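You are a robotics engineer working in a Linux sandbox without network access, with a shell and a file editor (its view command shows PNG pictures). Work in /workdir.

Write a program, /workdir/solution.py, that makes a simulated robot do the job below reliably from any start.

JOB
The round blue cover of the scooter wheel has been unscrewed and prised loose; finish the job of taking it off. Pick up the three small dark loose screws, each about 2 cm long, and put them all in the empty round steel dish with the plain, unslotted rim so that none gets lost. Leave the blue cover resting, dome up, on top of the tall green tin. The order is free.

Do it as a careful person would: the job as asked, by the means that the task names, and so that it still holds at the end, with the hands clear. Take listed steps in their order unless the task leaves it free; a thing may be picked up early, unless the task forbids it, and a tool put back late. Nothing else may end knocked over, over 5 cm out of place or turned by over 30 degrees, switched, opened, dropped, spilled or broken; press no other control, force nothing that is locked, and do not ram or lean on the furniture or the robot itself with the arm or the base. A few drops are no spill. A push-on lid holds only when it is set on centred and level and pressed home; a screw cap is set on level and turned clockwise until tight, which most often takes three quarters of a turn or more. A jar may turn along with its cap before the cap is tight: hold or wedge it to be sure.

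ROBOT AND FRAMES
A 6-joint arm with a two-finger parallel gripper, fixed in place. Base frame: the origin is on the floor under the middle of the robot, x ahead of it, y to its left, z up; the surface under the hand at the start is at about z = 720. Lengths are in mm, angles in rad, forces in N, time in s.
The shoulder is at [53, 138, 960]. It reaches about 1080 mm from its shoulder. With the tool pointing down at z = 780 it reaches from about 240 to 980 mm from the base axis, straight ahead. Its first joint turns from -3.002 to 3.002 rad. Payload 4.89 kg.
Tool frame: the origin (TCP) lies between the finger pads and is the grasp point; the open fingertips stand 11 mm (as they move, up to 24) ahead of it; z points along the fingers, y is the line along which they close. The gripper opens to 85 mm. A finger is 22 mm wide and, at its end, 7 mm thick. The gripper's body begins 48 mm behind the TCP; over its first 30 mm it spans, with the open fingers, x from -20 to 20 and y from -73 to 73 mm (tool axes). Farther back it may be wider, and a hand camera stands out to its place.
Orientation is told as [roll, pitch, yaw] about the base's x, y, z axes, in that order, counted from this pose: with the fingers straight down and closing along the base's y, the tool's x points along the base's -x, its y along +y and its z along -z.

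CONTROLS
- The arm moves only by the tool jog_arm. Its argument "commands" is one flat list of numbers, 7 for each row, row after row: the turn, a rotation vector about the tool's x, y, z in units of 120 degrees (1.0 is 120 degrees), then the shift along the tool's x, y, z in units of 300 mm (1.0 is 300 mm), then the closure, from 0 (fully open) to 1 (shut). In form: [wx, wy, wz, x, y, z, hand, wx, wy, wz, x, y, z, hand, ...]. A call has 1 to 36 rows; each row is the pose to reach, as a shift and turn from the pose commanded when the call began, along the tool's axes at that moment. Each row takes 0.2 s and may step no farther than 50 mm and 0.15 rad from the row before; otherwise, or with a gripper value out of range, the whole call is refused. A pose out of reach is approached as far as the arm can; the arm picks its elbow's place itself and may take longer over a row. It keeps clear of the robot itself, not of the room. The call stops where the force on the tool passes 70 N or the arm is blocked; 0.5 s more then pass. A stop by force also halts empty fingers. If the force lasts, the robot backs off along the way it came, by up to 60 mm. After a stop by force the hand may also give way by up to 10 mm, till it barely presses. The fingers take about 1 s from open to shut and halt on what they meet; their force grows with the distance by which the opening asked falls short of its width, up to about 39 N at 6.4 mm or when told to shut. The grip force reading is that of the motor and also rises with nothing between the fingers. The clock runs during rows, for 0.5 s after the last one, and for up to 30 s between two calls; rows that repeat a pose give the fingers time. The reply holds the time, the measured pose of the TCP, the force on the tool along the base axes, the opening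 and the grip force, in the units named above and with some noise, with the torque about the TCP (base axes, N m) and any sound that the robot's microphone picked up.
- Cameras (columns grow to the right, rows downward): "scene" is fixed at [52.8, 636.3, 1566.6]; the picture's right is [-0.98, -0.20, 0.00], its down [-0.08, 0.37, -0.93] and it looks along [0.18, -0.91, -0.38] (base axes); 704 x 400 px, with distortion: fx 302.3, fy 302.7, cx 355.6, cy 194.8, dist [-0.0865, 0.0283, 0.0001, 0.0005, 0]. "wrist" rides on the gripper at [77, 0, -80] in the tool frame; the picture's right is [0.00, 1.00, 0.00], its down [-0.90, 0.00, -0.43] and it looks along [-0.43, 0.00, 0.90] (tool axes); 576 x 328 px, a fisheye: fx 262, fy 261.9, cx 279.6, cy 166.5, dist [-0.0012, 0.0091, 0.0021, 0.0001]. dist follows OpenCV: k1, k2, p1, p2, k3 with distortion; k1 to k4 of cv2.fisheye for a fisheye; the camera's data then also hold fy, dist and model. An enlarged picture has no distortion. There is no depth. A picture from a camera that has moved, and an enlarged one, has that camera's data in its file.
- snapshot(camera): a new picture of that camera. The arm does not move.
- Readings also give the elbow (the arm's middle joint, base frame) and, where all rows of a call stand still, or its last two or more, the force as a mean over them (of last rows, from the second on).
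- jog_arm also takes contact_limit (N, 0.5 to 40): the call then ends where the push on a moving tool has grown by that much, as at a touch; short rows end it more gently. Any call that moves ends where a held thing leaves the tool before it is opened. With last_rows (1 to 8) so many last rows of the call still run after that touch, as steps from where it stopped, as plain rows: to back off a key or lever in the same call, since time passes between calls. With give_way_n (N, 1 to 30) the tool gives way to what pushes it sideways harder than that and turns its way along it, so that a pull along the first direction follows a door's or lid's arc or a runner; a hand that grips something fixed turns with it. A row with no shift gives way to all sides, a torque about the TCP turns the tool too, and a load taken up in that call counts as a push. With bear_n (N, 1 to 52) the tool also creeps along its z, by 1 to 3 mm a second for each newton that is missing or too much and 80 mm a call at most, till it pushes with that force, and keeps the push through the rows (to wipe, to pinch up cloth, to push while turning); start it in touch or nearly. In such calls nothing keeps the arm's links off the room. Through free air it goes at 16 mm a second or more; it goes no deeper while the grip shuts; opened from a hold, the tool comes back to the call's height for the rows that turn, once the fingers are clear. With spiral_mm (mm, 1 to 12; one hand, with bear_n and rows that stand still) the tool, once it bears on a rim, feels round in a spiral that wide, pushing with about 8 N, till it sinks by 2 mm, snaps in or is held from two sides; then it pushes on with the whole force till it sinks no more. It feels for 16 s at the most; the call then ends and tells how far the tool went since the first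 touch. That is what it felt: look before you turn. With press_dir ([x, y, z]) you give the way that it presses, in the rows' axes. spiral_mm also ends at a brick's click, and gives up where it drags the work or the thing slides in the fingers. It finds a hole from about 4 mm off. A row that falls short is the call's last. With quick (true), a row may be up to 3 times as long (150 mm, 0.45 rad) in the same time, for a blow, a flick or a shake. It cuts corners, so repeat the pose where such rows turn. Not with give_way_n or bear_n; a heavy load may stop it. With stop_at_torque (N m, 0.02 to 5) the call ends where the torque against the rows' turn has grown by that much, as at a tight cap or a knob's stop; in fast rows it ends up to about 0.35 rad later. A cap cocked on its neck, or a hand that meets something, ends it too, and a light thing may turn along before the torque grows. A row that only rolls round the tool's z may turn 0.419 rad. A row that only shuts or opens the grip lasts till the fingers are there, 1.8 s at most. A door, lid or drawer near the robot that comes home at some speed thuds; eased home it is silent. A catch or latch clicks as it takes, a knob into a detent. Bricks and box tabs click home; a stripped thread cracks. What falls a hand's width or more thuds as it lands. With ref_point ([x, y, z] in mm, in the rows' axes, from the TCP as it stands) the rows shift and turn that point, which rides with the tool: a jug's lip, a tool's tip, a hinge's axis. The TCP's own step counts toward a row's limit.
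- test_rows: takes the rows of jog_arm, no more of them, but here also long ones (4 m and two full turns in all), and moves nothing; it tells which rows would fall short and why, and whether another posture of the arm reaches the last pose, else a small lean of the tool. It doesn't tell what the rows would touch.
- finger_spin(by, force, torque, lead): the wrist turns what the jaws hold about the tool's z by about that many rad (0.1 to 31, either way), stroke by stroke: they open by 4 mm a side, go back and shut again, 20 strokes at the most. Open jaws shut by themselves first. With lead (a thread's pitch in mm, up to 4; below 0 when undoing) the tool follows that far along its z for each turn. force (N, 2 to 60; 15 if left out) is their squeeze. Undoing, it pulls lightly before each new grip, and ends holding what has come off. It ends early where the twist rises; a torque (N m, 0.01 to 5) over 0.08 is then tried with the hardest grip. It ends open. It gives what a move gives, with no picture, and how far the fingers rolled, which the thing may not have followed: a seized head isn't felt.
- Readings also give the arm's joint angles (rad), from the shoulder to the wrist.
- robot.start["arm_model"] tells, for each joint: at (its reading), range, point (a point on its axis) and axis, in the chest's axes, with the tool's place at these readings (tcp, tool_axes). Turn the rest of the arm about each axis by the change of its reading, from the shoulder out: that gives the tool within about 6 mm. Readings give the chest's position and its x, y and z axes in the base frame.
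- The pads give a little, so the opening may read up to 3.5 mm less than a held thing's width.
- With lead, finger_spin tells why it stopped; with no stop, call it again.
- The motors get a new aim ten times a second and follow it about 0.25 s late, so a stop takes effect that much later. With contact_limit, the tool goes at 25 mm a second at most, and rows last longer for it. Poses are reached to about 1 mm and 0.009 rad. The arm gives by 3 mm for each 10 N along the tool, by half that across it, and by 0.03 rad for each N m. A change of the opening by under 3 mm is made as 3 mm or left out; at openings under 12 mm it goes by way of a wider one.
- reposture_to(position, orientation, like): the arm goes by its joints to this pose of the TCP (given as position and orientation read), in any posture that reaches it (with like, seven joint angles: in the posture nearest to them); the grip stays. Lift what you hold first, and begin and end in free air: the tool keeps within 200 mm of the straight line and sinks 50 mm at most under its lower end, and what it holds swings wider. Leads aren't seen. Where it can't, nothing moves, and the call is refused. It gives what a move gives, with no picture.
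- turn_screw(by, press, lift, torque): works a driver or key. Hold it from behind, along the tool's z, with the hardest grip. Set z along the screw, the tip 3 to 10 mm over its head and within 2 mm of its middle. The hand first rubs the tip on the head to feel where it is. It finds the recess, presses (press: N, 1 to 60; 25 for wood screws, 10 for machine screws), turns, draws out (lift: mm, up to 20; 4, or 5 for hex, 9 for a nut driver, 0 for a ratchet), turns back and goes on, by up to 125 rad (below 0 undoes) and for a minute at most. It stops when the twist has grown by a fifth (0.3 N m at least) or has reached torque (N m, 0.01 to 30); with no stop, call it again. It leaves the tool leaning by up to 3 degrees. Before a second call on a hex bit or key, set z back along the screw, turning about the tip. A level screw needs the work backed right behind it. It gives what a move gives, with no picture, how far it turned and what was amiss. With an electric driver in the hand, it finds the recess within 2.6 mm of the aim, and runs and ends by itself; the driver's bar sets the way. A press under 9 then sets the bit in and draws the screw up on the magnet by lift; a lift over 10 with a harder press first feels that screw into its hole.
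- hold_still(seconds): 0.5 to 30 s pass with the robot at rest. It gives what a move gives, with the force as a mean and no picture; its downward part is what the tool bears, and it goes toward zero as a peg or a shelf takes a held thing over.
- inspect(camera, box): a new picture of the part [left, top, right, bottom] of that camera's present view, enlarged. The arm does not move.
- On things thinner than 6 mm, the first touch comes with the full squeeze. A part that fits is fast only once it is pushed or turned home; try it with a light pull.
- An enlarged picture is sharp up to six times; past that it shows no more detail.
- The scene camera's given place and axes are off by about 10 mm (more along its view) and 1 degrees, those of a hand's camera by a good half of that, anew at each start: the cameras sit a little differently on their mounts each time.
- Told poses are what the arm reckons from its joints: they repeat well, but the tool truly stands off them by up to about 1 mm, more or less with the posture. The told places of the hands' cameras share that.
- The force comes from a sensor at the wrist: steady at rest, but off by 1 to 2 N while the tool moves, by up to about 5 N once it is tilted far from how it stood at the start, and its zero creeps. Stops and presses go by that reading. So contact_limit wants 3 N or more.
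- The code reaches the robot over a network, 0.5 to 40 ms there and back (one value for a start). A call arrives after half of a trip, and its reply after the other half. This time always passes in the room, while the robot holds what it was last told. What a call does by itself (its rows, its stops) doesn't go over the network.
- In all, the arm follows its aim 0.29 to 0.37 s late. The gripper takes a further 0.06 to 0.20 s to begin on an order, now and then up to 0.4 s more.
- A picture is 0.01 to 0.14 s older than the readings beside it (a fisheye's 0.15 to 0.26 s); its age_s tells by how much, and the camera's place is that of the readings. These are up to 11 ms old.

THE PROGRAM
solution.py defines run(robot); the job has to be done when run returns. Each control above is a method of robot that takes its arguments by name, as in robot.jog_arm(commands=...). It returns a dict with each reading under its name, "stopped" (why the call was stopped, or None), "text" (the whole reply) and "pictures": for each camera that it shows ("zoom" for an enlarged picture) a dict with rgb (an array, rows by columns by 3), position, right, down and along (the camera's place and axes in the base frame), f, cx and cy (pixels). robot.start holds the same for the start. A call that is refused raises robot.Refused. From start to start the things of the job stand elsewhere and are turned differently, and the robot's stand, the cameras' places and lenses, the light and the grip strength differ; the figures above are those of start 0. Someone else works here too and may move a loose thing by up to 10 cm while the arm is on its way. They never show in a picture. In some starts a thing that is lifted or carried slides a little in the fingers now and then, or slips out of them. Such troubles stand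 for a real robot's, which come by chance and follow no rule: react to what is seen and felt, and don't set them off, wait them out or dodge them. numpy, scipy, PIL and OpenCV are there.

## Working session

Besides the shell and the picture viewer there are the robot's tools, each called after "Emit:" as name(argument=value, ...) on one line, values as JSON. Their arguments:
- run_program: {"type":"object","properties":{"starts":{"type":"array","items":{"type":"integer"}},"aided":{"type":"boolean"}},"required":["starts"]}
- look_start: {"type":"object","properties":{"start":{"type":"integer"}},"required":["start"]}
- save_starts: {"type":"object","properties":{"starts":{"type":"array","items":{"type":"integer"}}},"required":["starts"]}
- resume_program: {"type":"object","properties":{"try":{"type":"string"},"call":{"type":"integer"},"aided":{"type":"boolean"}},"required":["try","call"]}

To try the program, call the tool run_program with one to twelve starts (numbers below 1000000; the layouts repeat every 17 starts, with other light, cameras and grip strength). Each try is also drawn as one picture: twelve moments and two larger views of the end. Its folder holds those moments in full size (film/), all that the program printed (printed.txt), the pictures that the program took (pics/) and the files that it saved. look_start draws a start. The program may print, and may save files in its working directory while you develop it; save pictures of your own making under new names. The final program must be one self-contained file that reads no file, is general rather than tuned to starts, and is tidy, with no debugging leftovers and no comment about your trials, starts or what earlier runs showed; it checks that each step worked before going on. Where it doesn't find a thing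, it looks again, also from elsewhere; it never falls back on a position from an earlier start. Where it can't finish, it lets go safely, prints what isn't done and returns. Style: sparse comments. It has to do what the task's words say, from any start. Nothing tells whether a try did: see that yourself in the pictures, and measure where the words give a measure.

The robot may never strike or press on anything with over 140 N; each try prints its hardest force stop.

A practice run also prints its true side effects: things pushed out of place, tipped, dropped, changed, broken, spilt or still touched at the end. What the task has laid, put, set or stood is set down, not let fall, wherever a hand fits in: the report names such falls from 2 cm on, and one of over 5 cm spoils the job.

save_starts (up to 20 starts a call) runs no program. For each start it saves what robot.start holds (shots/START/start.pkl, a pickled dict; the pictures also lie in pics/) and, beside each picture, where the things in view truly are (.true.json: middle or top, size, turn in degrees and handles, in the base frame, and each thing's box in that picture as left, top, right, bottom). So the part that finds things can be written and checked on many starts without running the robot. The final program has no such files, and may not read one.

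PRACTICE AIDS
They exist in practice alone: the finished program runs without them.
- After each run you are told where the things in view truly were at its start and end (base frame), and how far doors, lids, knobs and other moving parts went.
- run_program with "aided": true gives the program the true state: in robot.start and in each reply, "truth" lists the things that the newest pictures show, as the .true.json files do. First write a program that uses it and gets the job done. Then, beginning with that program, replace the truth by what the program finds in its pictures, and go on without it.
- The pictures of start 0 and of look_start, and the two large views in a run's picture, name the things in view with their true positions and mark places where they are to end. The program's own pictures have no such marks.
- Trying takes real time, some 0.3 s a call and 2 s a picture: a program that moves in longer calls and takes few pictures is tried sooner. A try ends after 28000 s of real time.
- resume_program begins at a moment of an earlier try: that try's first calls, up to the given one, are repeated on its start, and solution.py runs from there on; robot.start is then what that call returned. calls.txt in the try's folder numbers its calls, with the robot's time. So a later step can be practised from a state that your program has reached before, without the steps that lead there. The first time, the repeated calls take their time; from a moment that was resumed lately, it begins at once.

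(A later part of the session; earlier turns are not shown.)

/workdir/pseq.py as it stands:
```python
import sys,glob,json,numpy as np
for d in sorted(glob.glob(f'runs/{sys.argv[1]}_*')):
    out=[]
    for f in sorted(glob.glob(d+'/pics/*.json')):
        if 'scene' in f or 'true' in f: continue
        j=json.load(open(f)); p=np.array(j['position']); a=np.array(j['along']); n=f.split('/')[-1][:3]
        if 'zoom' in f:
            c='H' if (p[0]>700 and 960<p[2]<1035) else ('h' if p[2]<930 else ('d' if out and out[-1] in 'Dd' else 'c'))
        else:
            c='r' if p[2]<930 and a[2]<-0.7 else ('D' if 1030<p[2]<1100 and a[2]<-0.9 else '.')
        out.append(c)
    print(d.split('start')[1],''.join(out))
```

Emit:
run_program(starts=[31013,31014,31015,31016,31017,31018,31019,31020,31021,31022,31023,31024])

```text
start 31013: the program ran to its end; ended at 231 s after 121 calls; force stops 0; side effects: none; picture: runs/042_start31013/film.png
truly, at the start (base frame, mm): steel parts dish middle [783.0, 1.0, 741.0], turned -69.0 degrees; wheel cover middle [550.0, -290.0, 824.0], turned -90.0 degrees; grease tin middle [568.0, -685.0, 809.0], turned -2.0 degrees
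truly, at the end (base frame, mm): cover screw middle [773.0, 28.0, 744.0], turned -158.0 degrees; steel parts dish middle [783.0, 1.0, 741.0], turned -69.0 degrees; cover screw middle [755.0, -18.0, 744.0], turned -75.0 degrees; cover screw middle [811.0, 2.0, 744.0], turned -44.0 degrees; wheel cover middle [569.0, -686.0, 901.0], turned -79.0 degrees; grease tin middle [568.0, -685.0, 809.0], turned -2.0 degrees; scooter wheel middle [670.0, -350.0, 767.0], turned -90.0 degrees
Done: the screws are in the dish and the cover rests on the tin.

start 31014: the program ran to its end; ended at 245 s after 126 calls; force stops 0; side effects: none; picture: runs/042_start31014/film.png
truly, at the start (base frame, mm): cover screw middle [909.0, 101.0, 860.0], turned 148.0 degrees; steel parts dish middle [535.0, 33.0, 741.0], turned 78.0 degrees; cover screw middle [834.0, 120.0, 860.0], turned -133.0 degrees; cover screw middle [855.0, 72.0, 860.0], turned 110.0 degrees; wheel cover middle [500.0, -340.0, 824.0], turned -90.0 degrees; grease tin middle [550.0, -750.0, 809.0], turned -90.0 degrees
truly, at the end (base frame, mm): cover screw middle [526.0, 60.0, 744.0], turned 143.0 degrees; steel parts dish middle [535.0, 33.0, 741.0], turned 78.0 degrees; cover screw middle [511.0, 15.0, 744.0], turned -128.0 degrees; cover screw middle [567.0, 32.0, 744.0], turned 109.0 degrees; wheel cover middle [550.0, -751.0, 901.0], turned -90.0 degrees; grease tin middle [550.0, -750.0, 809.0], turned -90.0 degrees; scooter wheel middle [620.0, -400.0, 767.0], turned -90.0 degrees
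Done: the screws are in the dish and the cover rests on the tin.

start 31015: the program ran to its end; ended at 216 s after 115 calls; force stops 0; side effects: none; picture: runs/042_start31015/film.png
truly, at the start (base frame, mm): cover screw middle [953.0, -94.0, 860.0], turned -115.0 degrees; steel parts dish middle [694.0, -67.0, 741.0], turned 4.0 degrees; wheel cover middle [550.0, -340.0, 824.0], turned -90.0 degrees; grease tin middle [578.0, -715.0, 809.0], turned 92.0 degrees; spark plug middle [841.0, 251.0, 926.0], turned -90.0 degrees
truly, at the end (base frame, mm): cover screw middle [724.0, -67.0, 744.0], turned -113.0 degrees; steel parts dish middle [694.0, -67.0, 741.0], turned 4.0 degrees; cover screw middle [682.0, -38.0, 744.0], turned 49.0 degrees; cover screw middle [669.0, -84.0, 744.0], turned -176.0 degrees; wheel cover middle [578.0, -716.0, 901.0], turned -90.0 degrees; grease tin middle [578.0, -715.0, 809.0], turned 93.0 degrees; scooter wheel middle [670.0, -400.0, 767.0], turned -90.0 degrees
truly, parts that move: wheel axle turns from 0 (shut) to 360 (open) degrees: 0 at the start, 0 to 0 on the way, 0 at the end
Done: the screws are in the dish and the cover rests on the tin.

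start 31016: the program ran to its end; ended at 213 s after 116 calls; force stops 0; side effects: none; picture: runs/042_start31016/film.png
truly, at the start (base frame, mm): steel parts dish middle [793.0, 65.0, 741.0], turned 161.0 degrees; wheel cover middle [550.0, -290.0, 824.0], turned -90.0 degrees; grease tin middle [554.0, -713.0, 809.0], turned -10.0 degrees
truly, at the end (base frame, mm): cover screw middle [769.0, 48.0, 744.0], turned 14.0 degrees; steel parts dish middle [793.0, 65.0, 741.0], turned 161.0 degrees; cover screw middle [785.0, 94.0, 744.0], turned -134.0 degrees; cover screw middle [823.0, 65.0, 744.0], turned 174.0 degrees; wheel cover middle [553.0, -713.0, 901.0], turned -90.0 degrees; grease tin middle [554.0, -713.0, 809.0], turned -10.0 degrees; scooter wheel middle [670.0, -350.0, 767.0], turned -90.0 degrees
Done: the screws are in the dish and the cover rests on the tin.

start 31017: the program ran to its end; ended at 218 s after 116 calls; force stops 0; side effects: none; picture: runs/042_start31017/film.png
truly, at the start (base frame, mm): cover screw middle [895.0, 85.0, 860.0], turned 18.0 degrees; steel parts dish middle [710.0, -62.0, 741.0], turned -7.0 degrees; wheel cover middle [450.0, -340.0, 824.0], turned -90.0 degrees; grease tin middle [498.0, -768.0, 809.0], turned 177.0 degrees; scooter wheel middle [570.0, -400.0, 767.0], turned -90.0 degrees; screwdriver middle [824.0, -235.0, 865.0], turned 6.0 degrees
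truly, at the end (base frame, mm): cover screw middle [700.0, -34.0, 744.0], turned 7.0 degrees; steel parts dish middle [710.0, -62.0, 741.0], turned -7.0 degrees; cover screw middle [687.0, -80.0, 744.0], turned -156.0 degrees; cover screw middle [742.0, -62.0, 744.0], turned 72.0 degrees; wheel cover middle [497.0, -769.0, 901.0], turned -87.0 degrees; grease tin middle [498.0, -768.0, 809.0], turned 177.0 degrees; scooter wheel middle [570.0, -400.0, 767.0], turned -90.0 degrees
Done: the screws are in the dish and the cover rests on the tin.

start 31018: the program ran to its end; ended at 214 s after 115 calls; force stops 0; side effects: none; picture: runs/042_start31018/film.png
truly, at the start (base frame, mm): cover screw middle [891.0, -72.0, 860.0], turned -30.0 degrees; steel parts dish middle [621.0, -19.0, 741.0], turned 167.0 degrees; cover screw middle [892.0, 63.0, 860.0], turned -13.0 degrees; cover screw middle [950.0, 112.0, 860.0], turned -120.0 degrees; wheel cover middle [550.0, -340.0, 824.0], turned -90.0 degrees; grease tin middle [578.0, -764.0, 809.0], turned -160.0 degrees; spark plug middle [841.0, 251.0, 926.0], turned -90.0 degrees
truly, at the end (base frame, mm): cover screw middle [611.0, 11.0, 744.0], turned -40.0 degrees; steel parts dish middle [621.0, -19.0, 741.0], turned 167.0 degrees; cover screw middle [596.0, -36.0, 744.0], turned -18.0 degrees; cover screw middle [649.0, -19.0, 744.0], turned -130.0 degrees; wheel cover middle [578.0, -766.0, 901.0], turned -90.0 degrees; grease tin middle [578.0, -764.0, 809.0], turned -160.0 degrees; scooter wheel middle [670.0, -400.0, 767.0], turned -90.0 degrees
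Done: the screws are in the dish and the cover rests on the tin.

start 31019: the program ran to its end; ended at 254 s after 130 calls; force stops 0; side effects: none; picture: runs/042_start31019/film.png
truly, at the start (base frame, mm): steel parts dish middle [737.0, 51.0, 741.0], turned -180.0 degrees; wheel cover middle [500.0, -240.0, 824.0], turned -90.0 degrees; grease tin middle [521.0, -637.0, 809.0], turned 37.0 degrees; scooter wheel middle [620.0, -300.0, 767.0], turned -90.0 degrees
truly, at the end (base frame, mm): cover screw middle [727.0, 78.0, 744.0], turned 9.0 degrees; steel parts dish middle [737.0, 51.0, 741.0], turned -180.0 degrees; cover screw middle [766.0, 51.0, 744.0], turned -177.0 degrees; cover screw middle [708.0, 31.0, 739.0], turned -84.0 degrees; wheel cover middle [521.0, -641.0, 901.0], turned -91.0 degrees; grease tin middle [521.0, -637.0, 809.0], turned 37.0 degrees; scooter wheel middle [620.0, -300.0, 767.0], turned -90.0 degrees
Done: the screws are in the dish and the cover rests on the tin.

start 31020: the program ran to its end; ended at 216 s after 117 calls; force stops 0; side effects: none; picture: runs/042_start31020/film.png
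truly, at the start (base frame, mm): cover screw middle [863.0, 38.0, 860.0], turned 98.0 degrees; steel parts dish middle [740.0, 63.0, 741.0], turned 117.0 degrees; cover screw middle [842.0, 147.0, 860.0], turned 163.0 degrees; cover screw middle [897.0, -46.0, 860.0], turned -96.0 degrees; wheel cover middle [500.0, -290.0, 824.0], turned -90.0 degrees; grease tin middle [513.0, -722.0, 809.0], turned 12.0 degrees; screwdriver middle [874.0, -185.0, 865.0], turned 6.0 degrees; scooter wheel middle [620.0, -350.0, 767.0], turned -90.0 degrees
truly, at the end (base frame, mm): cover screw middle [714.0, 45.0, 744.0], turned 103.0 degrees; steel parts dish middle [740.0, 63.0, 741.0], turned 117.0 degrees; cover screw middle [771.0, 65.0, 744.0], turned 170.0 degrees; cover screw middle [731.0, 91.0, 744.0], turned -90.0 degrees; wheel cover middle [514.0, -724.0, 901.0], turned -90.0 degrees; grease tin middle [513.0, -722.0, 809.0], turned 12.0 degrees; scooter wheel middle [620.0, -350.0, 767.0], turned -90.0 degrees
truly, parts that move: wheel axle turns from 0 (shut) to 360 (open) degrees: 0 at the start, 0 to 0 on the way, 0 at the end
Done: the screws are in the dish and the cover rests on the tin.

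start 31021: the program ran to its end; ended at 256 s after 134 calls; force stops 0; side effects: none; picture: runs/042_start31021/film.png
truly, at the start (base frame, mm): steel parts dish middle [707.0, 115.0, 741.0], turned -71.0 degrees; wheel cover middle [500.0, -240.0, 824.0], turned -90.0 degrees; grease tin middle [528.0, -648.0, 809.0], turned 0.0 degrees; scooter wheel middle [620.0, -300.0, 767.0], turned -90.0 degrees
truly, at the end (base frame, mm): cover screw middle [738.0, 113.0, 744.0], turned -154.0 degrees; steel parts dish middle [707.0, 115.0, 741.0], turned -71.0 degrees; cover screw middle [698.0, 143.0, 744.0], turned 45.0 degrees; cover screw middle [680.0, 97.0, 739.0], turned -115.0 degrees; wheel cover middle [526.0, -652.0, 902.0], turned -87.0 degrees; grease tin middle [528.0, -648.0, 809.0], turned 0.0 degrees; scooter wheel middle [620.0, -300.0, 767.0], turned -90.0 degrees
Done: the screws are in the dish and the cover rests on the tin.

start 31022: the program ran to its end; ended at 262 s after 136 calls; force stops 0; side effects: none; picture: runs/042_start31022/film.png
truly, at the start (base frame, mm): cover screw middle [891.0, -41.0, 860.0], turned -37.0 degrees; steel parts dish middle [709.0, 11.0, 741.0], turned -4.0 degrees; cover screw middle [899.0, -5.0, 860.0], turned 135.0 degrees; cover screw middle [907.0, -76.0, 860.0], turned -140.0 degrees; wheel cover middle [550.0, -340.0, 824.0], turned -90.0 degrees; grease tin middle [556.0, -733.0, 809.0], turned -88.0 degrees; spark plug middle [841.0, 251.0, 926.0], turned -90.0 degrees
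truly, at the end (base frame, mm): cover screw middle [707.0, -2.0, 739.0], turned -54.0 degrees; steel parts dish middle [709.0, 11.0, 741.0], turned -4.0 degrees; cover screw middle [700.0, 39.0, 744.0], turned 136.0 degrees; cover screw middle [738.0, 11.0, 744.0], turned -134.0 degrees; wheel cover middle [560.0, -739.0, 902.0], turned -88.0 degrees; grease tin middle [556.0, -733.0, 809.0], turned -88.0 degrees; scooter wheel middle [670.0, -400.0, 767.0], turned -90.0 degrees
truly, parts that move: wheel axle turns from 0 (shut) to 360 (open) degrees: 0 at the start, 0 to 0 on the way, 0 at the end
Done: the screws are in the dish and the cover rests on the tin.

start 31023: the program ran to its end; ended at 215 s after 112 calls; force stops 0; side effects: none; picture: runs/042_start31023/film.png
truly, at the start (base frame, mm): cover screw middle [844.0, 106.0, 860.0], turned -108.0 degrees; steel parts dish middle [555.0, 118.0, 741.0], turned 126.0 degrees; cover screw middle [901.0, 90.0, 860.0], turned -175.0 degrees; wheel cover middle [500.0, -240.0, 824.0], turned -90.0 degrees; grease tin middle [516.0, -649.0, 809.0], turned -91.0 degrees; screwdriver middle [874.0, -135.0, 865.0], turned 6.0 degrees; scooter wheel middle [620.0, -300.0, 767.0], turned -90.0 degrees
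truly, at the end (base frame, mm): cover screw middle [552.0, 160.0, 739.0], turned 162.0 degrees; steel parts dish middle [555.0, 118.0, 741.0], turned 126.0 degrees; cover screw middle [522.0, 81.0, 739.0], turned -110.0 degrees; cover screw middle [586.0, 119.0, 744.0], turned -168.0 degrees; wheel cover middle [516.0, -650.0, 901.0], turned -90.0 degrees; grease tin middle [516.0, -649.0, 809.0], turned -91.0 degrees; scooter wheel middle [620.0, -300.0, 767.0], turned -90.0 degrees
Done: the screws are in the dish and the cover rests on the tin.

start 31024: the program ran to its end; ended at 233 s after 116 calls; force stops 0; side effects: none; picture: runs/042_start31024/film.png
truly, at the start (base frame, mm): cover screw middle [940.0, 137.0, 860.0], turned 62.0 degrees; steel parts dish middle [646.0, -2.0, 741.0], turned -94.0 degrees; cover screw middle [855.0, 46.0, 860.0], turned 11.0 degrees; cover screw middle [868.0, -19.0, 860.0], turned 65.0 degrees; wheel cover middle [500.0, -290.0, 824.0], turned -90.0 degrees; grease tin middle [509.0, -691.0, 809.0], turned 89.0 degrees; spark plug middle [791.0, 301.0, 926.0], turned -90.0 degrees
truly, at the end (base frame, mm): cover screw middle [677.0, -2.0, 744.0], turned 52.0 degrees; steel parts dish middle [646.0, -2.0, 741.0], turned -94.0 degrees; cover screw middle [636.0, 27.0, 744.0], turned 9.0 degrees; cover screw middle [621.0, -20.0, 744.0], turned 70.0 degrees; wheel cover middle [509.0, -691.0, 901.0], turned -90.0 degrees; grease tin middle [509.0, -691.0, 809.0], turned 89.0 degrees; scooter wheel middle [620.0, -350.0, 767.0], turned -90.0 degrees
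Done: the screws are in the dish and the cover rests on the tin.
```

Emit:
run_program(starts=[640025,640026,640027,640028,640029,640030,640031,640032,640033,640034,640035,640036])

```text
start 640025: the program ran to its end; ended at 208 s after 117 calls; force stops 0; side effects: none; picture: runs/043_start640025/film.png
truly, at the start (base frame, mm): cover screw middle [895.0, 85.0, 860.0], turned 18.0 degrees; steel parts dish middle [710.0, -62.0, 741.0], turned -7.0 degrees; cover screw middle [800.0, -80.0, 860.0], turned -145.0 degrees; cover screw middle [813.0, -2.0, 860.0], turned 73.0 degrees; wheel cover middle [450.0, -340.0, 824.0], turned -90.0 degrees; grease tin middle [498.0, -768.0, 809.0], turned 177.0 degrees
truly, at the end (base frame, mm): cover screw middle [686.0, -78.0, 744.0], turned 8.0 degrees; steel parts dish middle [710.0, -62.0, 741.0], turned -7.0 degrees; cover screw middle [700.0, -33.0, 744.0], turned -156.0 degrees; cover screw middle [740.0, -62.0, 744.0], turned 72.0 degrees; wheel cover middle [498.0, -769.0, 901.0], turned -87.0 degrees; grease tin middle [498.0, -768.0, 809.0], turned 177.0 degrees; scooter wheel middle [570.0, -400.0, 767.0], turned -90.0 degrees
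Done: the screws are in the dish and the cover rests on the tin.

start 640026: the program ran to its end; ended at 223 s after 126 calls; force stops 0; side effects: none; picture: runs/043_start640026/film.png
truly, at the start (base frame, mm): cover screw middle [891.0, -72.0, 860.0], turned -30.0 degrees; steel parts dish middle [621.0, -19.0, 741.0], turned 167.0 degrees; cover screw middle [892.0, 63.0, 860.0], turned -13.0 degrees; cover screw middle [950.0, 112.0, 860.0], turned -120.0 degrees; wheel cover middle [550.0, -340.0, 824.0], turned -90.0 degrees; grease tin middle [578.0, -764.0, 809.0], turned -160.0 degrees; spark plug middle [841.0, 251.0, 926.0], turned -90.0 degrees
truly, at the end (base frame, mm): cover screw middle [610.0, 10.0, 744.0], turned -39.0 degrees; steel parts dish middle [621.0, -19.0, 741.0], turned 167.0 degrees; cover screw middle [595.0, -36.0, 744.0], turned -19.0 degrees; cover screw middle [651.0, -19.0, 744.0], turned -129.0 degrees; wheel cover middle [578.0, -764.0, 901.0], turned -87.0 degrees; grease tin middle [578.0, -764.0, 809.0], turned -160.0 degrees; scooter wheel middle [670.0, -400.0, 767.0], turned -90.0 degrees
truly, parts that move: wheel axle turns from 0 (shut) to 360 (open) degrees: 0 at the start, 0 to 0 on the way, 0 at the end
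Done: the screws are in the dish and the cover rests on the tin.

start 640027: the program ran to its end; ended at 243 s after 131 calls; force stops 0; side effects: none; picture: runs/043_start640027/film.png
truly, at the start (base frame, mm): steel parts dish middle [737.0, 51.0, 741.0], turned -180.0 degrees; wheel cover middle [500.0, -240.0, 824.0], turned -90.0 degrees; grease tin middle [521.0, -637.0, 809.0], turned 37.0 degrees; scooter wheel middle [620.0, -300.0, 767.0], turned -90.0 degrees; screwdriver middle [874.0, -135.0, 865.0], turned 6.0 degrees
truly, at the end (base frame, mm): cover screw middle [767.0, 51.0, 744.0], turned 9.0 degrees; steel parts dish middle [737.0, 51.0, 741.0], turned -180.0 degrees; cover screw middle [728.0, 79.0, 744.0], turned -177.0 degrees; cover screw middle [736.0, 36.0, 739.0], turned 94.0 degrees; wheel cover middle [521.0, -637.0, 901.0], turned -90.0 degrees; grease tin middle [521.0, -637.0, 809.0], turned 37.0 degrees; scooter wheel middle [620.0, -300.0, 767.0], turned -90.0 degrees
truly, parts that move: wheel axle turns from 0 (shut) to 360 (open) degrees: 0 at the start, 0 to 0 on the way, 0 at the end
Done: the screws are in the dish and the cover rests on the tin.

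start 640028: the program ran to its end; ended at 213 s after 116 calls; force stops 0; side effects: none; picture: runs/043_start640028/film.png
truly, at the start (base frame, mm): steel parts dish middle [740.0, 63.0, 741.0], turned 117.0 degrees; wheel cover middle [500.0, -290.0, 824.0], turned -90.0 degrees; grease tin middle [513.0, -722.0, 809.0], turned 12.0 degrees; screwdriver middle [874.0, -185.0, 865.0], turned 6.0 degrees
truly, at the end (base frame, mm): cover screw middle [716.0, 45.0, 744.0], turned 101.0 degrees; steel parts dish middle [740.0, 63.0, 741.0], turned 117.0 degrees; cover screw middle [770.0, 63.0, 744.0], turned 170.0 degrees; cover screw middle [731.0, 92.0, 744.0], turned -90.0 degrees; wheel cover middle [512.0, -722.0, 901.0], turned -90.0 degrees; grease tin middle [513.0, -722.0, 809.0], turned 12.0 degrees; scooter wheel middle [620.0, -350.0, 767.0], turned -90.0 degrees
truly, parts that move: wheel axle turns from 0 (shut) to 360 (open) degrees: 0 at the start, 0 to 0 on the way, 0 at the end
Done: the screws are in the dish and the cover rests on the tin.

start 640029: the program ran to its end; ended at 246 s after 135 calls; force stops 0; side effects: none; picture: runs/043_start640029/film.png
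truly, at the start (base frame, mm): steel parts dish middle [707.0, 115.0, 741.0], turned -71.0 degrees; wheel cover middle [500.0, -240.0, 824.0], turned -90.0 degrees; grease tin middle [528.0, -648.0, 809.0], turned 0.0 degrees; scooter wheel middle [620.0, -300.0, 767.0], turned -90.0 degrees
truly, at the end (base frame, mm): cover screw middle [680.0, 115.0, 739.0], turned 67.0 degrees; steel parts dish middle [707.0, 115.0, 741.0], turned -71.0 degrees; cover screw middle [738.0, 115.0, 744.0], turned -2.0 degrees; cover screw middle [725.0, 139.0, 739.0], turned -148.0 degrees; wheel cover middle [531.0, -658.0, 902.0], turned -88.0 degrees; grease tin middle [528.0, -648.0, 809.0], turned 0.0 degrees; scooter wheel middle [620.0, -300.0, 767.0], turned -90.0 degrees
Done: the screws are in the dish and the cover rests on the tin.

start 640030: the program ran to its end; ended at 207 s after 115 calls; force stops 0; side effects: none; picture: runs/043_start640030/film.png
truly, at the start (base frame, mm): cover screw middle [891.0, -41.0, 860.0], turned -37.0 degrees; steel parts dish middle [709.0, 11.0, 741.0], turned -4.0 degrees; cover screw middle [899.0, -5.0, 860.0], turned 135.0 degrees; cover screw middle [907.0, -76.0, 860.0], turned -140.0 degrees; wheel cover middle [550.0, -340.0, 824.0], turned -90.0 degrees; grease tin middle [556.0, -733.0, 809.0], turned -88.0 degrees; spark plug middle [841.0, 251.0, 926.0], turned -90.0 degrees; screwdriver middle [924.0, -235.0, 865.0], turned 6.0 degrees
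truly, at the end (base frame, mm): cover screw middle [739.0, 11.0, 744.0], turned -35.0 degrees; steel parts dish middle [709.0, 11.0, 741.0], turned -4.0 degrees; cover screw middle [698.0, 39.0, 744.0], turned 137.0 degrees; cover screw middle [686.0, -6.0, 744.0], turned -135.0 degrees; wheel cover middle [556.0, -733.0, 901.0], turned -87.0 degrees; grease tin middle [556.0, -733.0, 809.0], turned -88.0 degrees; scooter wheel middle [670.0, -400.0, 767.0], turned -90.0 degrees
Done: the screws are in the dish and the cover rests on the tin.

start 640031: the program ran to its end; ended at 232 s after 122 calls; force stops 0; side effects: none; picture: runs/043_start640031/film.png
truly, at the start (base frame, mm): cover screw middle [844.0, 106.0, 860.0], turned -108.0 degrees; steel parts dish middle [555.0, 118.0, 741.0], turned 126.0 degrees; cover screw middle [901.0, 90.0, 860.0], turned -175.0 degrees; wheel cover middle [500.0, -240.0, 824.0], turned -90.0 degrees; grease tin middle [516.0, -649.0, 809.0], turned -91.0 degrees; spark plug middle [791.0, 351.0, 926.0], turned -90.0 degrees; screwdriver middle [874.0, -135.0, 865.0], turned 6.0 degrees
truly, at the end (base frame, mm): cover screw middle [585.0, 117.0, 744.0], turned -93.0 degrees; steel parts dish middle [555.0, 118.0, 741.0], turned 126.0 degrees; cover screw middle [531.0, 100.0, 744.0], turned 178.0 degrees; cover screw middle [546.0, 146.0, 744.0], turned -169.0 degrees; wheel cover middle [520.0, -652.0, 902.0], turned -90.0 degrees; grease tin middle [516.0, -649.0, 809.0], turned -91.0 degrees; scooter wheel middle [620.0, -300.0, 767.0], turned -90.0 degrees
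Done: the screws are in the dish and the cover rests on the tin.

start 640032: the program ran to its end; ended at 1064 s after 533 calls; force stops 0; side effects: none; picture: runs/043_start640032/film.png
truly, at the start (base frame, mm): cover screw middle [940.0, 137.0, 860.0], turned 62.0 degrees; steel parts dish middle [646.0, -2.0, 741.0], turned -94.0 degrees; cover screw middle [855.0, 46.0, 860.0], turned 11.0 degrees; cover screw middle [868.0, -19.0, 860.0], turned 65.0 degrees; wheel cover middle [500.0, -290.0, 824.0], turned -90.0 degrees; grease tin middle [509.0, -691.0, 809.0], turned 89.0 degrees; scooter wheel middle [620.0, -350.0, 767.0], turned -90.0 degrees
truly, at the end (base frame, mm): steel parts dish middle [608.0, 0.0, 741.0], turned -93.0 degrees; wheel cover middle [508.0, -693.0, 901.0], turned -90.0 degrees; grease tin middle [509.0, -691.0, 809.0], turned 89.0 degrees; scooter wheel middle [620.0, -350.0, 767.0], turned -90.0 degrees
truly, parts that move: wheel axle turns from 0 (shut) to 360 (open) degrees: 0 at the start, 0 to 0 on the way, 0 at the end
Gave up a step: no other loose screw was found.
Not done: only 2 of 3 screws are in the dish.

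start 640033: the program ran to its end; ended at 204 s after 115 calls; force stops 0; side effects: none; picture: runs/043_start640033/film.png
truly, at the start (base frame, mm): steel parts dish middle [649.0, -28.0, 741.0], turned -17.0 degrees; wheel cover middle [500.0, -290.0, 824.0], turned -90.0 degrees; grease tin middle [510.0, -752.0, 809.0], turned -175.0 degrees; scooter wheel middle [620.0, -350.0, 767.0], turned -90.0 degrees
truly, at the end (base frame, mm): cover screw middle [679.0, -28.0, 744.0], turned 136.0 degrees; steel parts dish middle [649.0, -28.0, 741.0], turned -17.0 degrees; cover screw middle [623.0, -47.0, 744.0], turned -163.0 degrees; cover screw middle [638.0, 1.0, 744.0], turned -52.0 degrees; wheel cover middle [513.0, -756.0, 902.0], turned -91.0 degrees; grease tin middle [510.0, -752.0, 809.0], turned -175.0 degrees; scooter wheel middle [620.0, -350.0, 767.0], turned -90.0 degrees
Done: the screws are in the dish and the cover rests on the tin.

start 640034: the program ran to its end; ended at 201 s after 116 calls; force stops 0; side effects: none; picture: runs/043_start640034/film.png
truly, at the start (base frame, mm): cover screw middle [863.0, 184.0, 860.0], turned -118.0 degrees; steel parts dish middle [569.0, 51.0, 741.0], turned 177.0 degrees; cover screw middle [859.0, 134.0, 860.0], turned -165.0 degrees; wheel cover middle [500.0, -290.0, 824.0], turned -90.0 degrees; grease tin middle [511.0, -729.0, 809.0], turned 96.0 degrees; spark plug middle [791.0, 301.0, 926.0], turned -90.0 degrees; old engine middle [836.0, 494.0, 852.0], turned -90.0 degrees
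truly, at the end (base frame, mm): cover screw middle [543.0, 33.0, 744.0], turned -112.0 degrees; steel parts dish middle [569.0, 51.0, 741.0], turned 177.0 degrees; cover screw middle [559.0, 78.0, 744.0], turned 109.0 degrees; cover screw middle [600.0, 50.0, 744.0], turned -168.0 degrees; wheel cover middle [510.0, -739.0, 903.0], turned -90.0 degrees; grease tin middle [511.0, -729.0, 809.0], turned 96.0 degrees; scooter wheel middle [620.0, -350.0, 767.0], turned -90.0 degrees
Done: the screws are in the dish and the cover rests on the tin.

start 640035: the program ran to its end; ended at 230 s after 118 calls; force stops 0; side effects: none; picture: runs/043_start640035/film.png
truly, at the start (base frame, mm): cover screw middle [849.0, 143.0, 860.0], turned 157.0 degrees; steel parts dish middle [578.0, -19.0, 741.0], turned 87.0 degrees; wheel cover middle [500.0, -290.0, 824.0], turned -90.0 degrees; grease tin middle [549.0, -753.0, 809.0], turned -1.0 degrees; spark plug middle [791.0, 301.0, 926.0], turned -90.0 degrees
truly, at the end (base frame, mm): cover screw middle [567.0, 9.0, 744.0], turned 145.0 degrees; steel parts dish middle [578.0, -19.0, 741.0], turned 87.0 degrees; cover screw middle [553.0, -37.0, 744.0], turned 65.0 degrees; cover screw middle [608.0, -19.0, 744.0], turned -39.0 degrees; wheel cover middle [549.0, -754.0, 901.0], turned -90.0 degrees; grease tin middle [549.0, -753.0, 809.0], turned -1.0 degrees; scooter wheel middle [620.0, -350.0, 767.0], turned -90.0 degrees
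truly, parts that move: wheel axle turns from 0 (shut) to 360 (open) degrees: 0 at the start, 0 to 0 on the way, 0 at the end
Done: the screws are in the dish and the cover rests on the tin.

start 640036: the program ran to its end; ended at 251 s after 142 calls; force stops 0; side effects: none; picture: runs/043_start640036/film.png
truly, at the start (base frame, mm): cover screw middle [910.0, -73.0, 860.0], turned -88.0 degrees; steel parts dish middle [741.0, -1.0, 741.0], turned 24.0 degrees; cover screw middle [881.0, -69.0, 860.0], turned -123.0 degrees; wheel cover middle [500.0, -340.0, 824.0], turned -90.0 degrees; grease tin middle [505.0, -755.0, 809.0], turned -92.0 degrees; scooter wheel middle [620.0, -400.0, 767.0], turned -90.0 degrees
truly, at the end (base frame, mm): cover screw middle [772.0, -2.0, 744.0], turned -83.0 degrees; steel parts dish middle [741.0, -1.0, 741.0], turned 24.0 degrees; cover screw middle [735.0, 27.0, 739.0], turned -128.0 degrees; cover screw middle [718.0, -20.0, 744.0], turned -102.0 degrees; wheel cover middle [505.0, -757.0, 901.0], turned -87.0 degrees; grease tin middle [505.0, -755.0, 809.0], turned -92.0 degrees; scooter wheel middle [620.0, -400.0, 767.0], turned -90.0 degrees
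Done: the screws are in the dish and the cover rests on the tin.
```

View /workdir/runs/043_start640032/film.png

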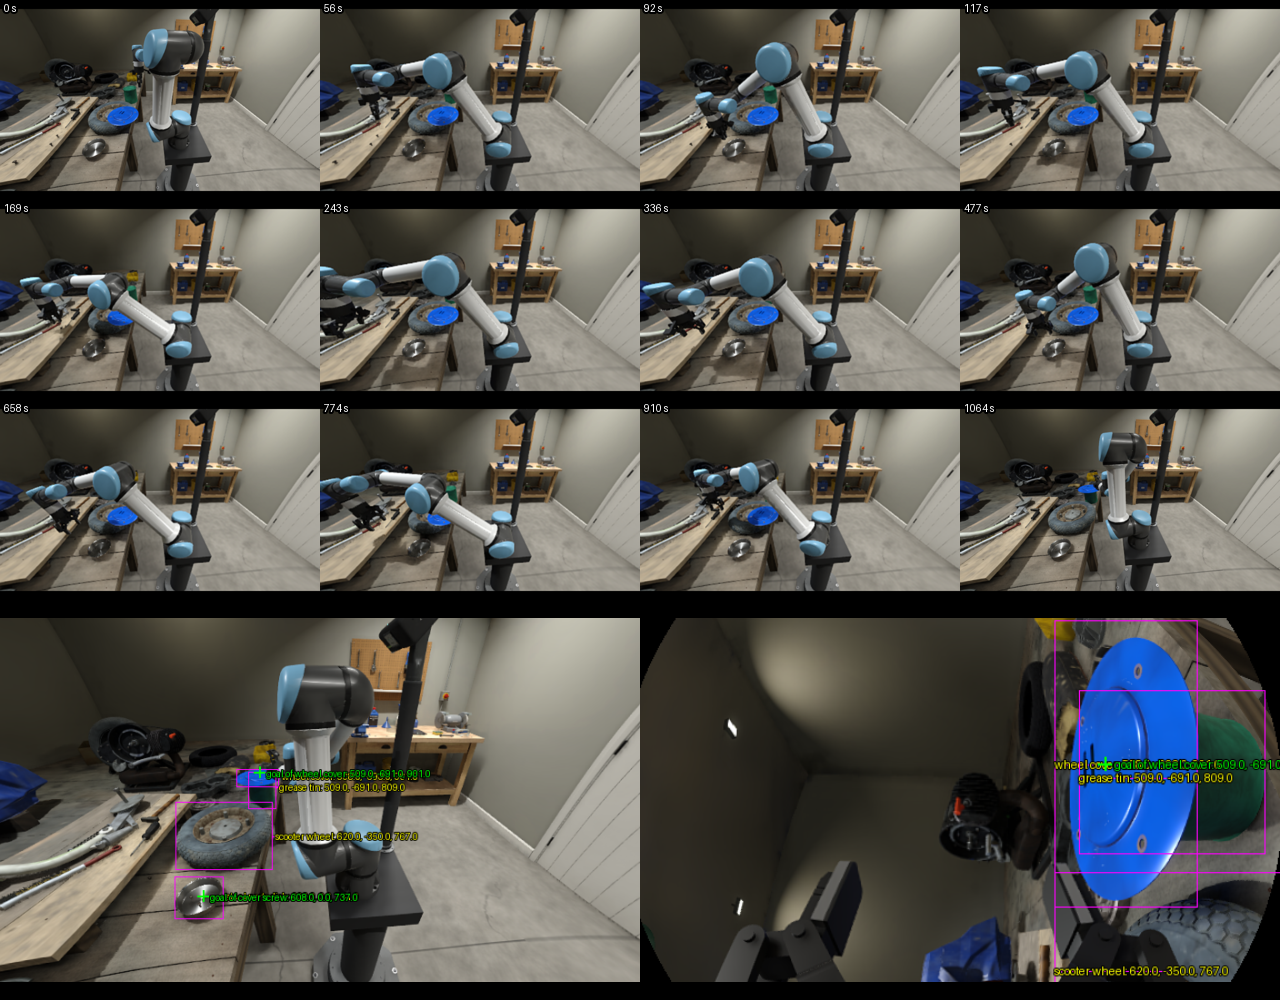

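```bash
cd /workdir && python3 pseq.py 042; python3 pseq.py 043; sed -n 19,110p runs/043_start640032/calls.txt | awk '{printf "%s:%s%s ", $1,$2,substr($4,1,1)}'; cat pics.py | head -30
```

```text
31013 ..........ccHrDd...ccHrDdddHrDd.....
31014 ..........ccHrDdddHrDddH...ccHrDd.....
31015 ..........ccHrDdddHrDdddHrDd.....
31016 ..........ccHrDdddHrDdddHrDd.....
31017 ..........ccHrDdddHrDdddHrDd.....
31018 ..........ccHrDdddHrDdddHrDd.....
31019 ..........ccHccHrDdddHrDd...ccHrDd.....
31020 ..........ccHrDdddHrDdddHrDd.....
31021 ..........ccHccHrDdddHrDd...ccHrDd.....
31022 ..........ccHrDdddHccHrDd...ccHrDd.....
31023 ..........ccHrDdddHrDdddHDd.....
31024 ..........ccHrDdddHrDdddHrDd.....
640025 ..........ccHrDdddHrDdddHrDd.....
640026 ..........ccHrDdddHrDdHH...ccHrDd.....
640027 ..........ccHccHrDdddHrDd...ccHrDd.....
640028 ..........ccHrDdddHrDdddHrDd.....
640029 ..........ccHrDdddHccHrDd...ccHrDd.....
640030 ..........ccHrDdddHrDdddHrDd.....
640031 ..........ccHrDdddHrDd...ccHrDd.....
640032 ..........ccHccHrDdddHrDd...ccHDdddddd...cHH...ccc...ccc...cHH....D...ccccccccccccccc.DDddd....D.cccDD..HcchHh.cccccch.HHchHhDddd.Dddd...cHH...cHH...cccccc...ccc.......D...ccccccccccccccc...DDdddddddd.D..D..HcchHh.ccccccH.HccHHchHc.....
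640033 ..........ccHrDdddHrDdddHrDd.....
640034 ..........ccHrDdddHrDdddHrDd.....
640035 ..........ccHrDdddHrDdddHrDd.....
640036 ..........cHcccHccHrDd...ccHrDdddHrDd.....
19:25.1s 20:49.5j 21:52.0j 22:52.0i 23:55.5j 24:55.5i 25:59.3j 26:61.5j 27:61.5i 28:64.9j 29:66.3j 30:67.8j 31:69.6j 32:71.2j 33:73.5j 34:73.5i 35:77.0j 36:77.0i 37:80.2j 38:82.5j 39:82.5i 40:85.9j 41:87.3j 42:89.1j 43:92.1j 44:93.7j 45:93.7s 46:95.1j 47:97.0j 48:98.2j 49:100.4j 50:102.2j 51:103.8j 52:103.8s 53:105.2j 54:105.2i 55:107.0j 56:109.3j 57:109.3i 58:112.8j 59:112.8i 60:116.6j 61:118.8j 62:118.8i 63:122.3j 64:123.7j 65:125.5j 66:128.2j 67:129.6j 68:131.2j 69:131.2s 70:132.7j 71:134.4j 72:135.4j 73:137.6j 74:139.4j 75:141.1j 76:141.1s 77:142.4j 78:142.4i 79:144.3j 80:146.8j 81:146.8s 82:150.2j 83:150.2s 84:152.5j 85:152.5s 86:158.6j 87:158.6i 88:162.0j 89:162.0i 90:164.8j 91:169.0j 92:169.0i 93:172.5j 94:174.1j 95:175.9j 96:177.8j 97:179.8j 98:181.8j 99:183.6j 100:183.6s 101:185.0j 102:185.0i 103:188.8j 104:188.8i 105:194.2j 106:194.2i 107:196.7j 108:200.6j 109:200.6i 110:204.1j import sys, pickle, numpy as np, cv2
from PIL import Image
# pics.py run out cols width idx...
run, out, cols, w = sys.argv[1], sys.argv[2], int(sys.argv[3]), int(sys.argv[4])
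L = pickle.load(open(f'runs/{run}/log.pkl','rb'))
ims=[]
for i in map(int, sys.argv[5:]):
    im = np.ascontiguousarray(L[i]['pic']['rgb']); s=w/im.shape[1]
    im = cv2.resize(im,None,fx=s,fy=s,interpolation=cv2.INTER_CUBIC)
    cv2.putText(im,f'#{i}',(5,18),0,0.6,(255,0,0),2); ims.append(im)
H=max(i.shape[0] for i in ims); rows=(len(ims)+cols-1)//cols
M=np.zeros((rows*H,cols*w,3),np.uint8)
for k,im in enumerate(ims): M[k//cols*H:k//cols*H+im.shape[0],k%cols*w:k%cols*w+im.shape[1]]=im[:,:w]
Image.fromarray(M).save(out)
```

```bash
cd /workdir && cat > mpics.py <<'E'
import sys,glob,json,numpy as np,cv2
run,out,cols,h,a,b=sys.argv[1],sys.argv[2],*map(int,sys.argv[3:7])
kind=sys.argv[7] if len(sys.argv)>7 else ''
fs=[f for f in sorted(glob.glob(f'runs/{run}/pics/*.png')) if 'scene' not in f and kind in f and a<=int(f.split('/')[-1].split('_')[0])<=b]
ims=[]
for f in fs:
    im=cv2.imread(f); im=cv2.resize(im,(int(im.shape[1]*h/im.shape[0]),h),interpolation=cv2.INTER_CUBIC)
    cv2.putText(im,f.split('/')[-1][:-4],(4,16),0,0.5,(0,0,255),2); ims.append(im)
w=max(i.shape[1] for i in ims); rows=(len(ims)+cols-1)//cols
M=np.zeros((rows*h,cols*w,3),np.uint8)
for k,im in enumerate(ims): M[k//cols*h:k//cols*h+h,k%cols*w:k%cols*w+im.shape[1]]=im
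cv2.imwrite(out,M); print(len(ims))
E
ls runs/043_start640032/pics | grep png | grep -v scene | tr '\n' ' ' | cut -c1-1500; python3 mpics.py 043_start640032 v/a.png 2 400 100 165 wrist
```

```text
000_wrist.png 003_wrist.png 006_wrist.png 008_wrist.png 011_wrist.png 013_wrist.png 016_wrist.png 018_wrist.png 020_wrist.png 023_wrist.png 027_zoom.png 030_zoom.png 034_zoom.png 043_zoom.png 045_zoom.png 049_zoom.png 057_wrist.png 066_wrist.png 068_zoom.png 072_zoom.png 074_zoom.png 078_zoom.png 087_wrist.png 095_wrist.png 097_zoom.png 101_wrist.png 103_wrist.png 105_wrist.png 108_zoom.png 110_zoom.png 114_zoom.png 123_wrist.png 125_zoom.png 127_zoom.png 130_zoom.png 133_zoom.png 135_zoom.png 138_zoom.png 140_wrist.png 142_wrist.png 145_wrist.png 147_zoom.png 150_zoom.png 152_zoom.png 154_wrist.png 156_wrist.png 159_wrist.png 161_zoom.png 163_zoom.png 166_zoom.png 168_wrist.png 170_wrist.png 172_wrist.png 175_zoom.png 177_zoom.png 179_zoom.png 181_wrist.png 184_wrist.png 186_wrist.png 188_zoom.png 191_zoom.png 193_zoom.png 195_wrist.png 197_wrist.png 200_wrist.png 202_wrist.png 204_wrist.png 207_wrist.png 209_wrist.png 211_wrist.png 214_zoom.png 216_zoom.png 218_zoom.png 220_zoom.png 222_zoom.png 224_zoom.png 227_zoom.png 229_zoom.png 231_zoom.png 233_zoom.png 235_zoom.png 237_zoom.png 239_zoom.png 242_zoom.png 244_zoom.png 246_wrist.png 248_wrist.png 250_wrist.png 253_zoom.png 255_zoom.png 257_zoom.png 259_wrist.png 261_wrist.png 263_wrist.png 266_wrist.png 268_wrist.png 270_wrist.png 272_zoom.png 274_zoom.png 277_zoom.png 279_wrist.png 281_wrist.png 283_wrist.png 285_wrist.png 287_zoom.png 290_zoom.png 292_zoom.png 294_zoom.png 296_zoom.png 298_zoom.png 301_wrist.png 303_z
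10
```

View /workdir/v/a.png

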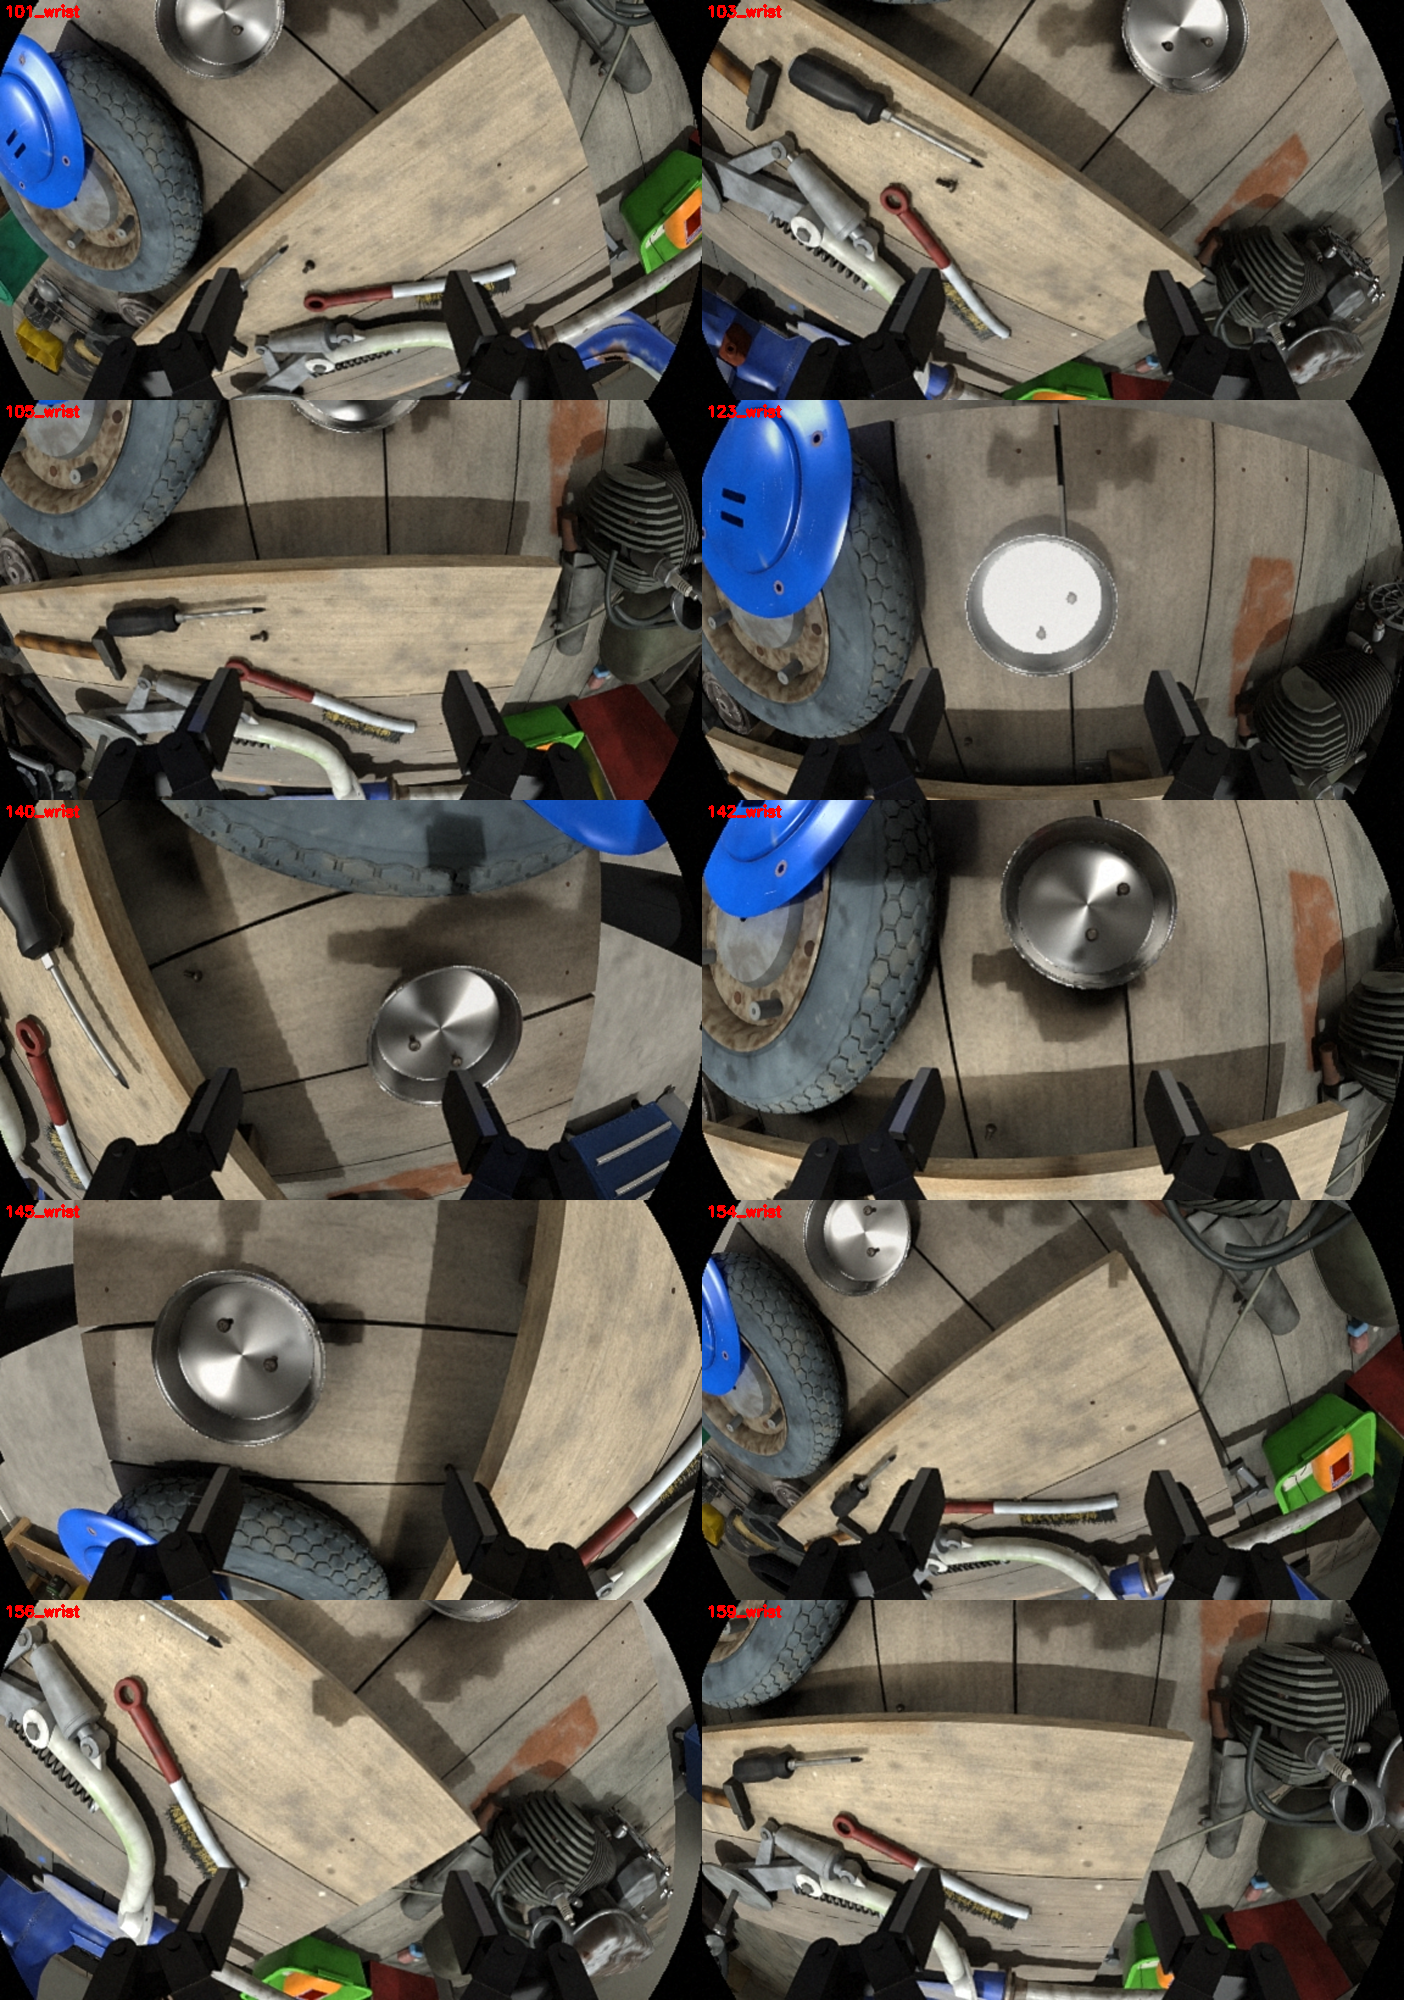

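```bash
cd /workdir && python3 mpics.py 043_start640032 v/a.png 5 260 106 195 zoom; for n in 140_wrist 142_wrist 145_wrist 147_zoom 150_zoom 152_zoom; do echo $n $(cat runs/043_start640032/pics/$n.json | cut -c1-230); done
```

```text
21
140_wrist {"position": [705.6, -165.1, 984.0], "right": [-0.9718, 0.2361, 0.0039], "down": [0.215, 0.8777, 0.4283], "along": [0.0977, 0.4171, -0.9036], "f": 262.0, "cx": 279.6, "cy": 166.5, "fy": 261.9, "dist": [-0.0012, 0.0091, 0.0021, 0.0
142_wrist {"position": [709.5, -42.1, 1009.2], "right": [0.0603, 0.9982, -0.0046], "down": [0.9935, -0.0596, 0.0966], "along": [0.0962, -0.0105, -0.9953], "f": 262.0, "cx": 279.6, "cy": 166.5, "fy": 261.9, "dist": [-0.0012, 0.0091, 0.0021,
145_wrist {"position": [726.7, 77.0, 982.9], "right": [0.9946, 0.1039, 0.0046], "down": [0.092, -0.8991, 0.4278], "along": [0.0486, -0.4251, -0.9039], "f": 262.0, "cx": 279.6, "cy": 166.5, "fy": 261.9, "dist": [-0.0012, 0.0091, 0.0021, 0.00
147_zoom {"position": [818.3, -256.6, 1049.4], "right": [-0.9562, 0.2928, 0.0039], "down": [0.2656, 0.8618, 0.4322], "along": [0.1232, 0.4142, -0.9018], "f": 1763.9, "cx": 305.9, "cy": 298.2, "age_s": 0.223}
150_zoom {"position": [779.4, -96.4, 1021.1], "right": [0.1252, 0.9922, -0.0011], "down": [0.9481, -0.1193, 0.2949], "along": [0.2924, -0.0381, -0.9556], "f": 1501.7, "cx": 291.1, "cy": 302.8, "age_s": 0.225}
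152_zoom {"position": [864.1, 22.9, 1005.4], "right": [0.9992, 0.0401, 0.0008], "down": [0.0358, -0.9005, 0.4333], "along": [0.0181, -0.433, -0.9012], "f": 1501.7, "cx": 291.5, "cy": 297.0, "age_s": 0.221}
```

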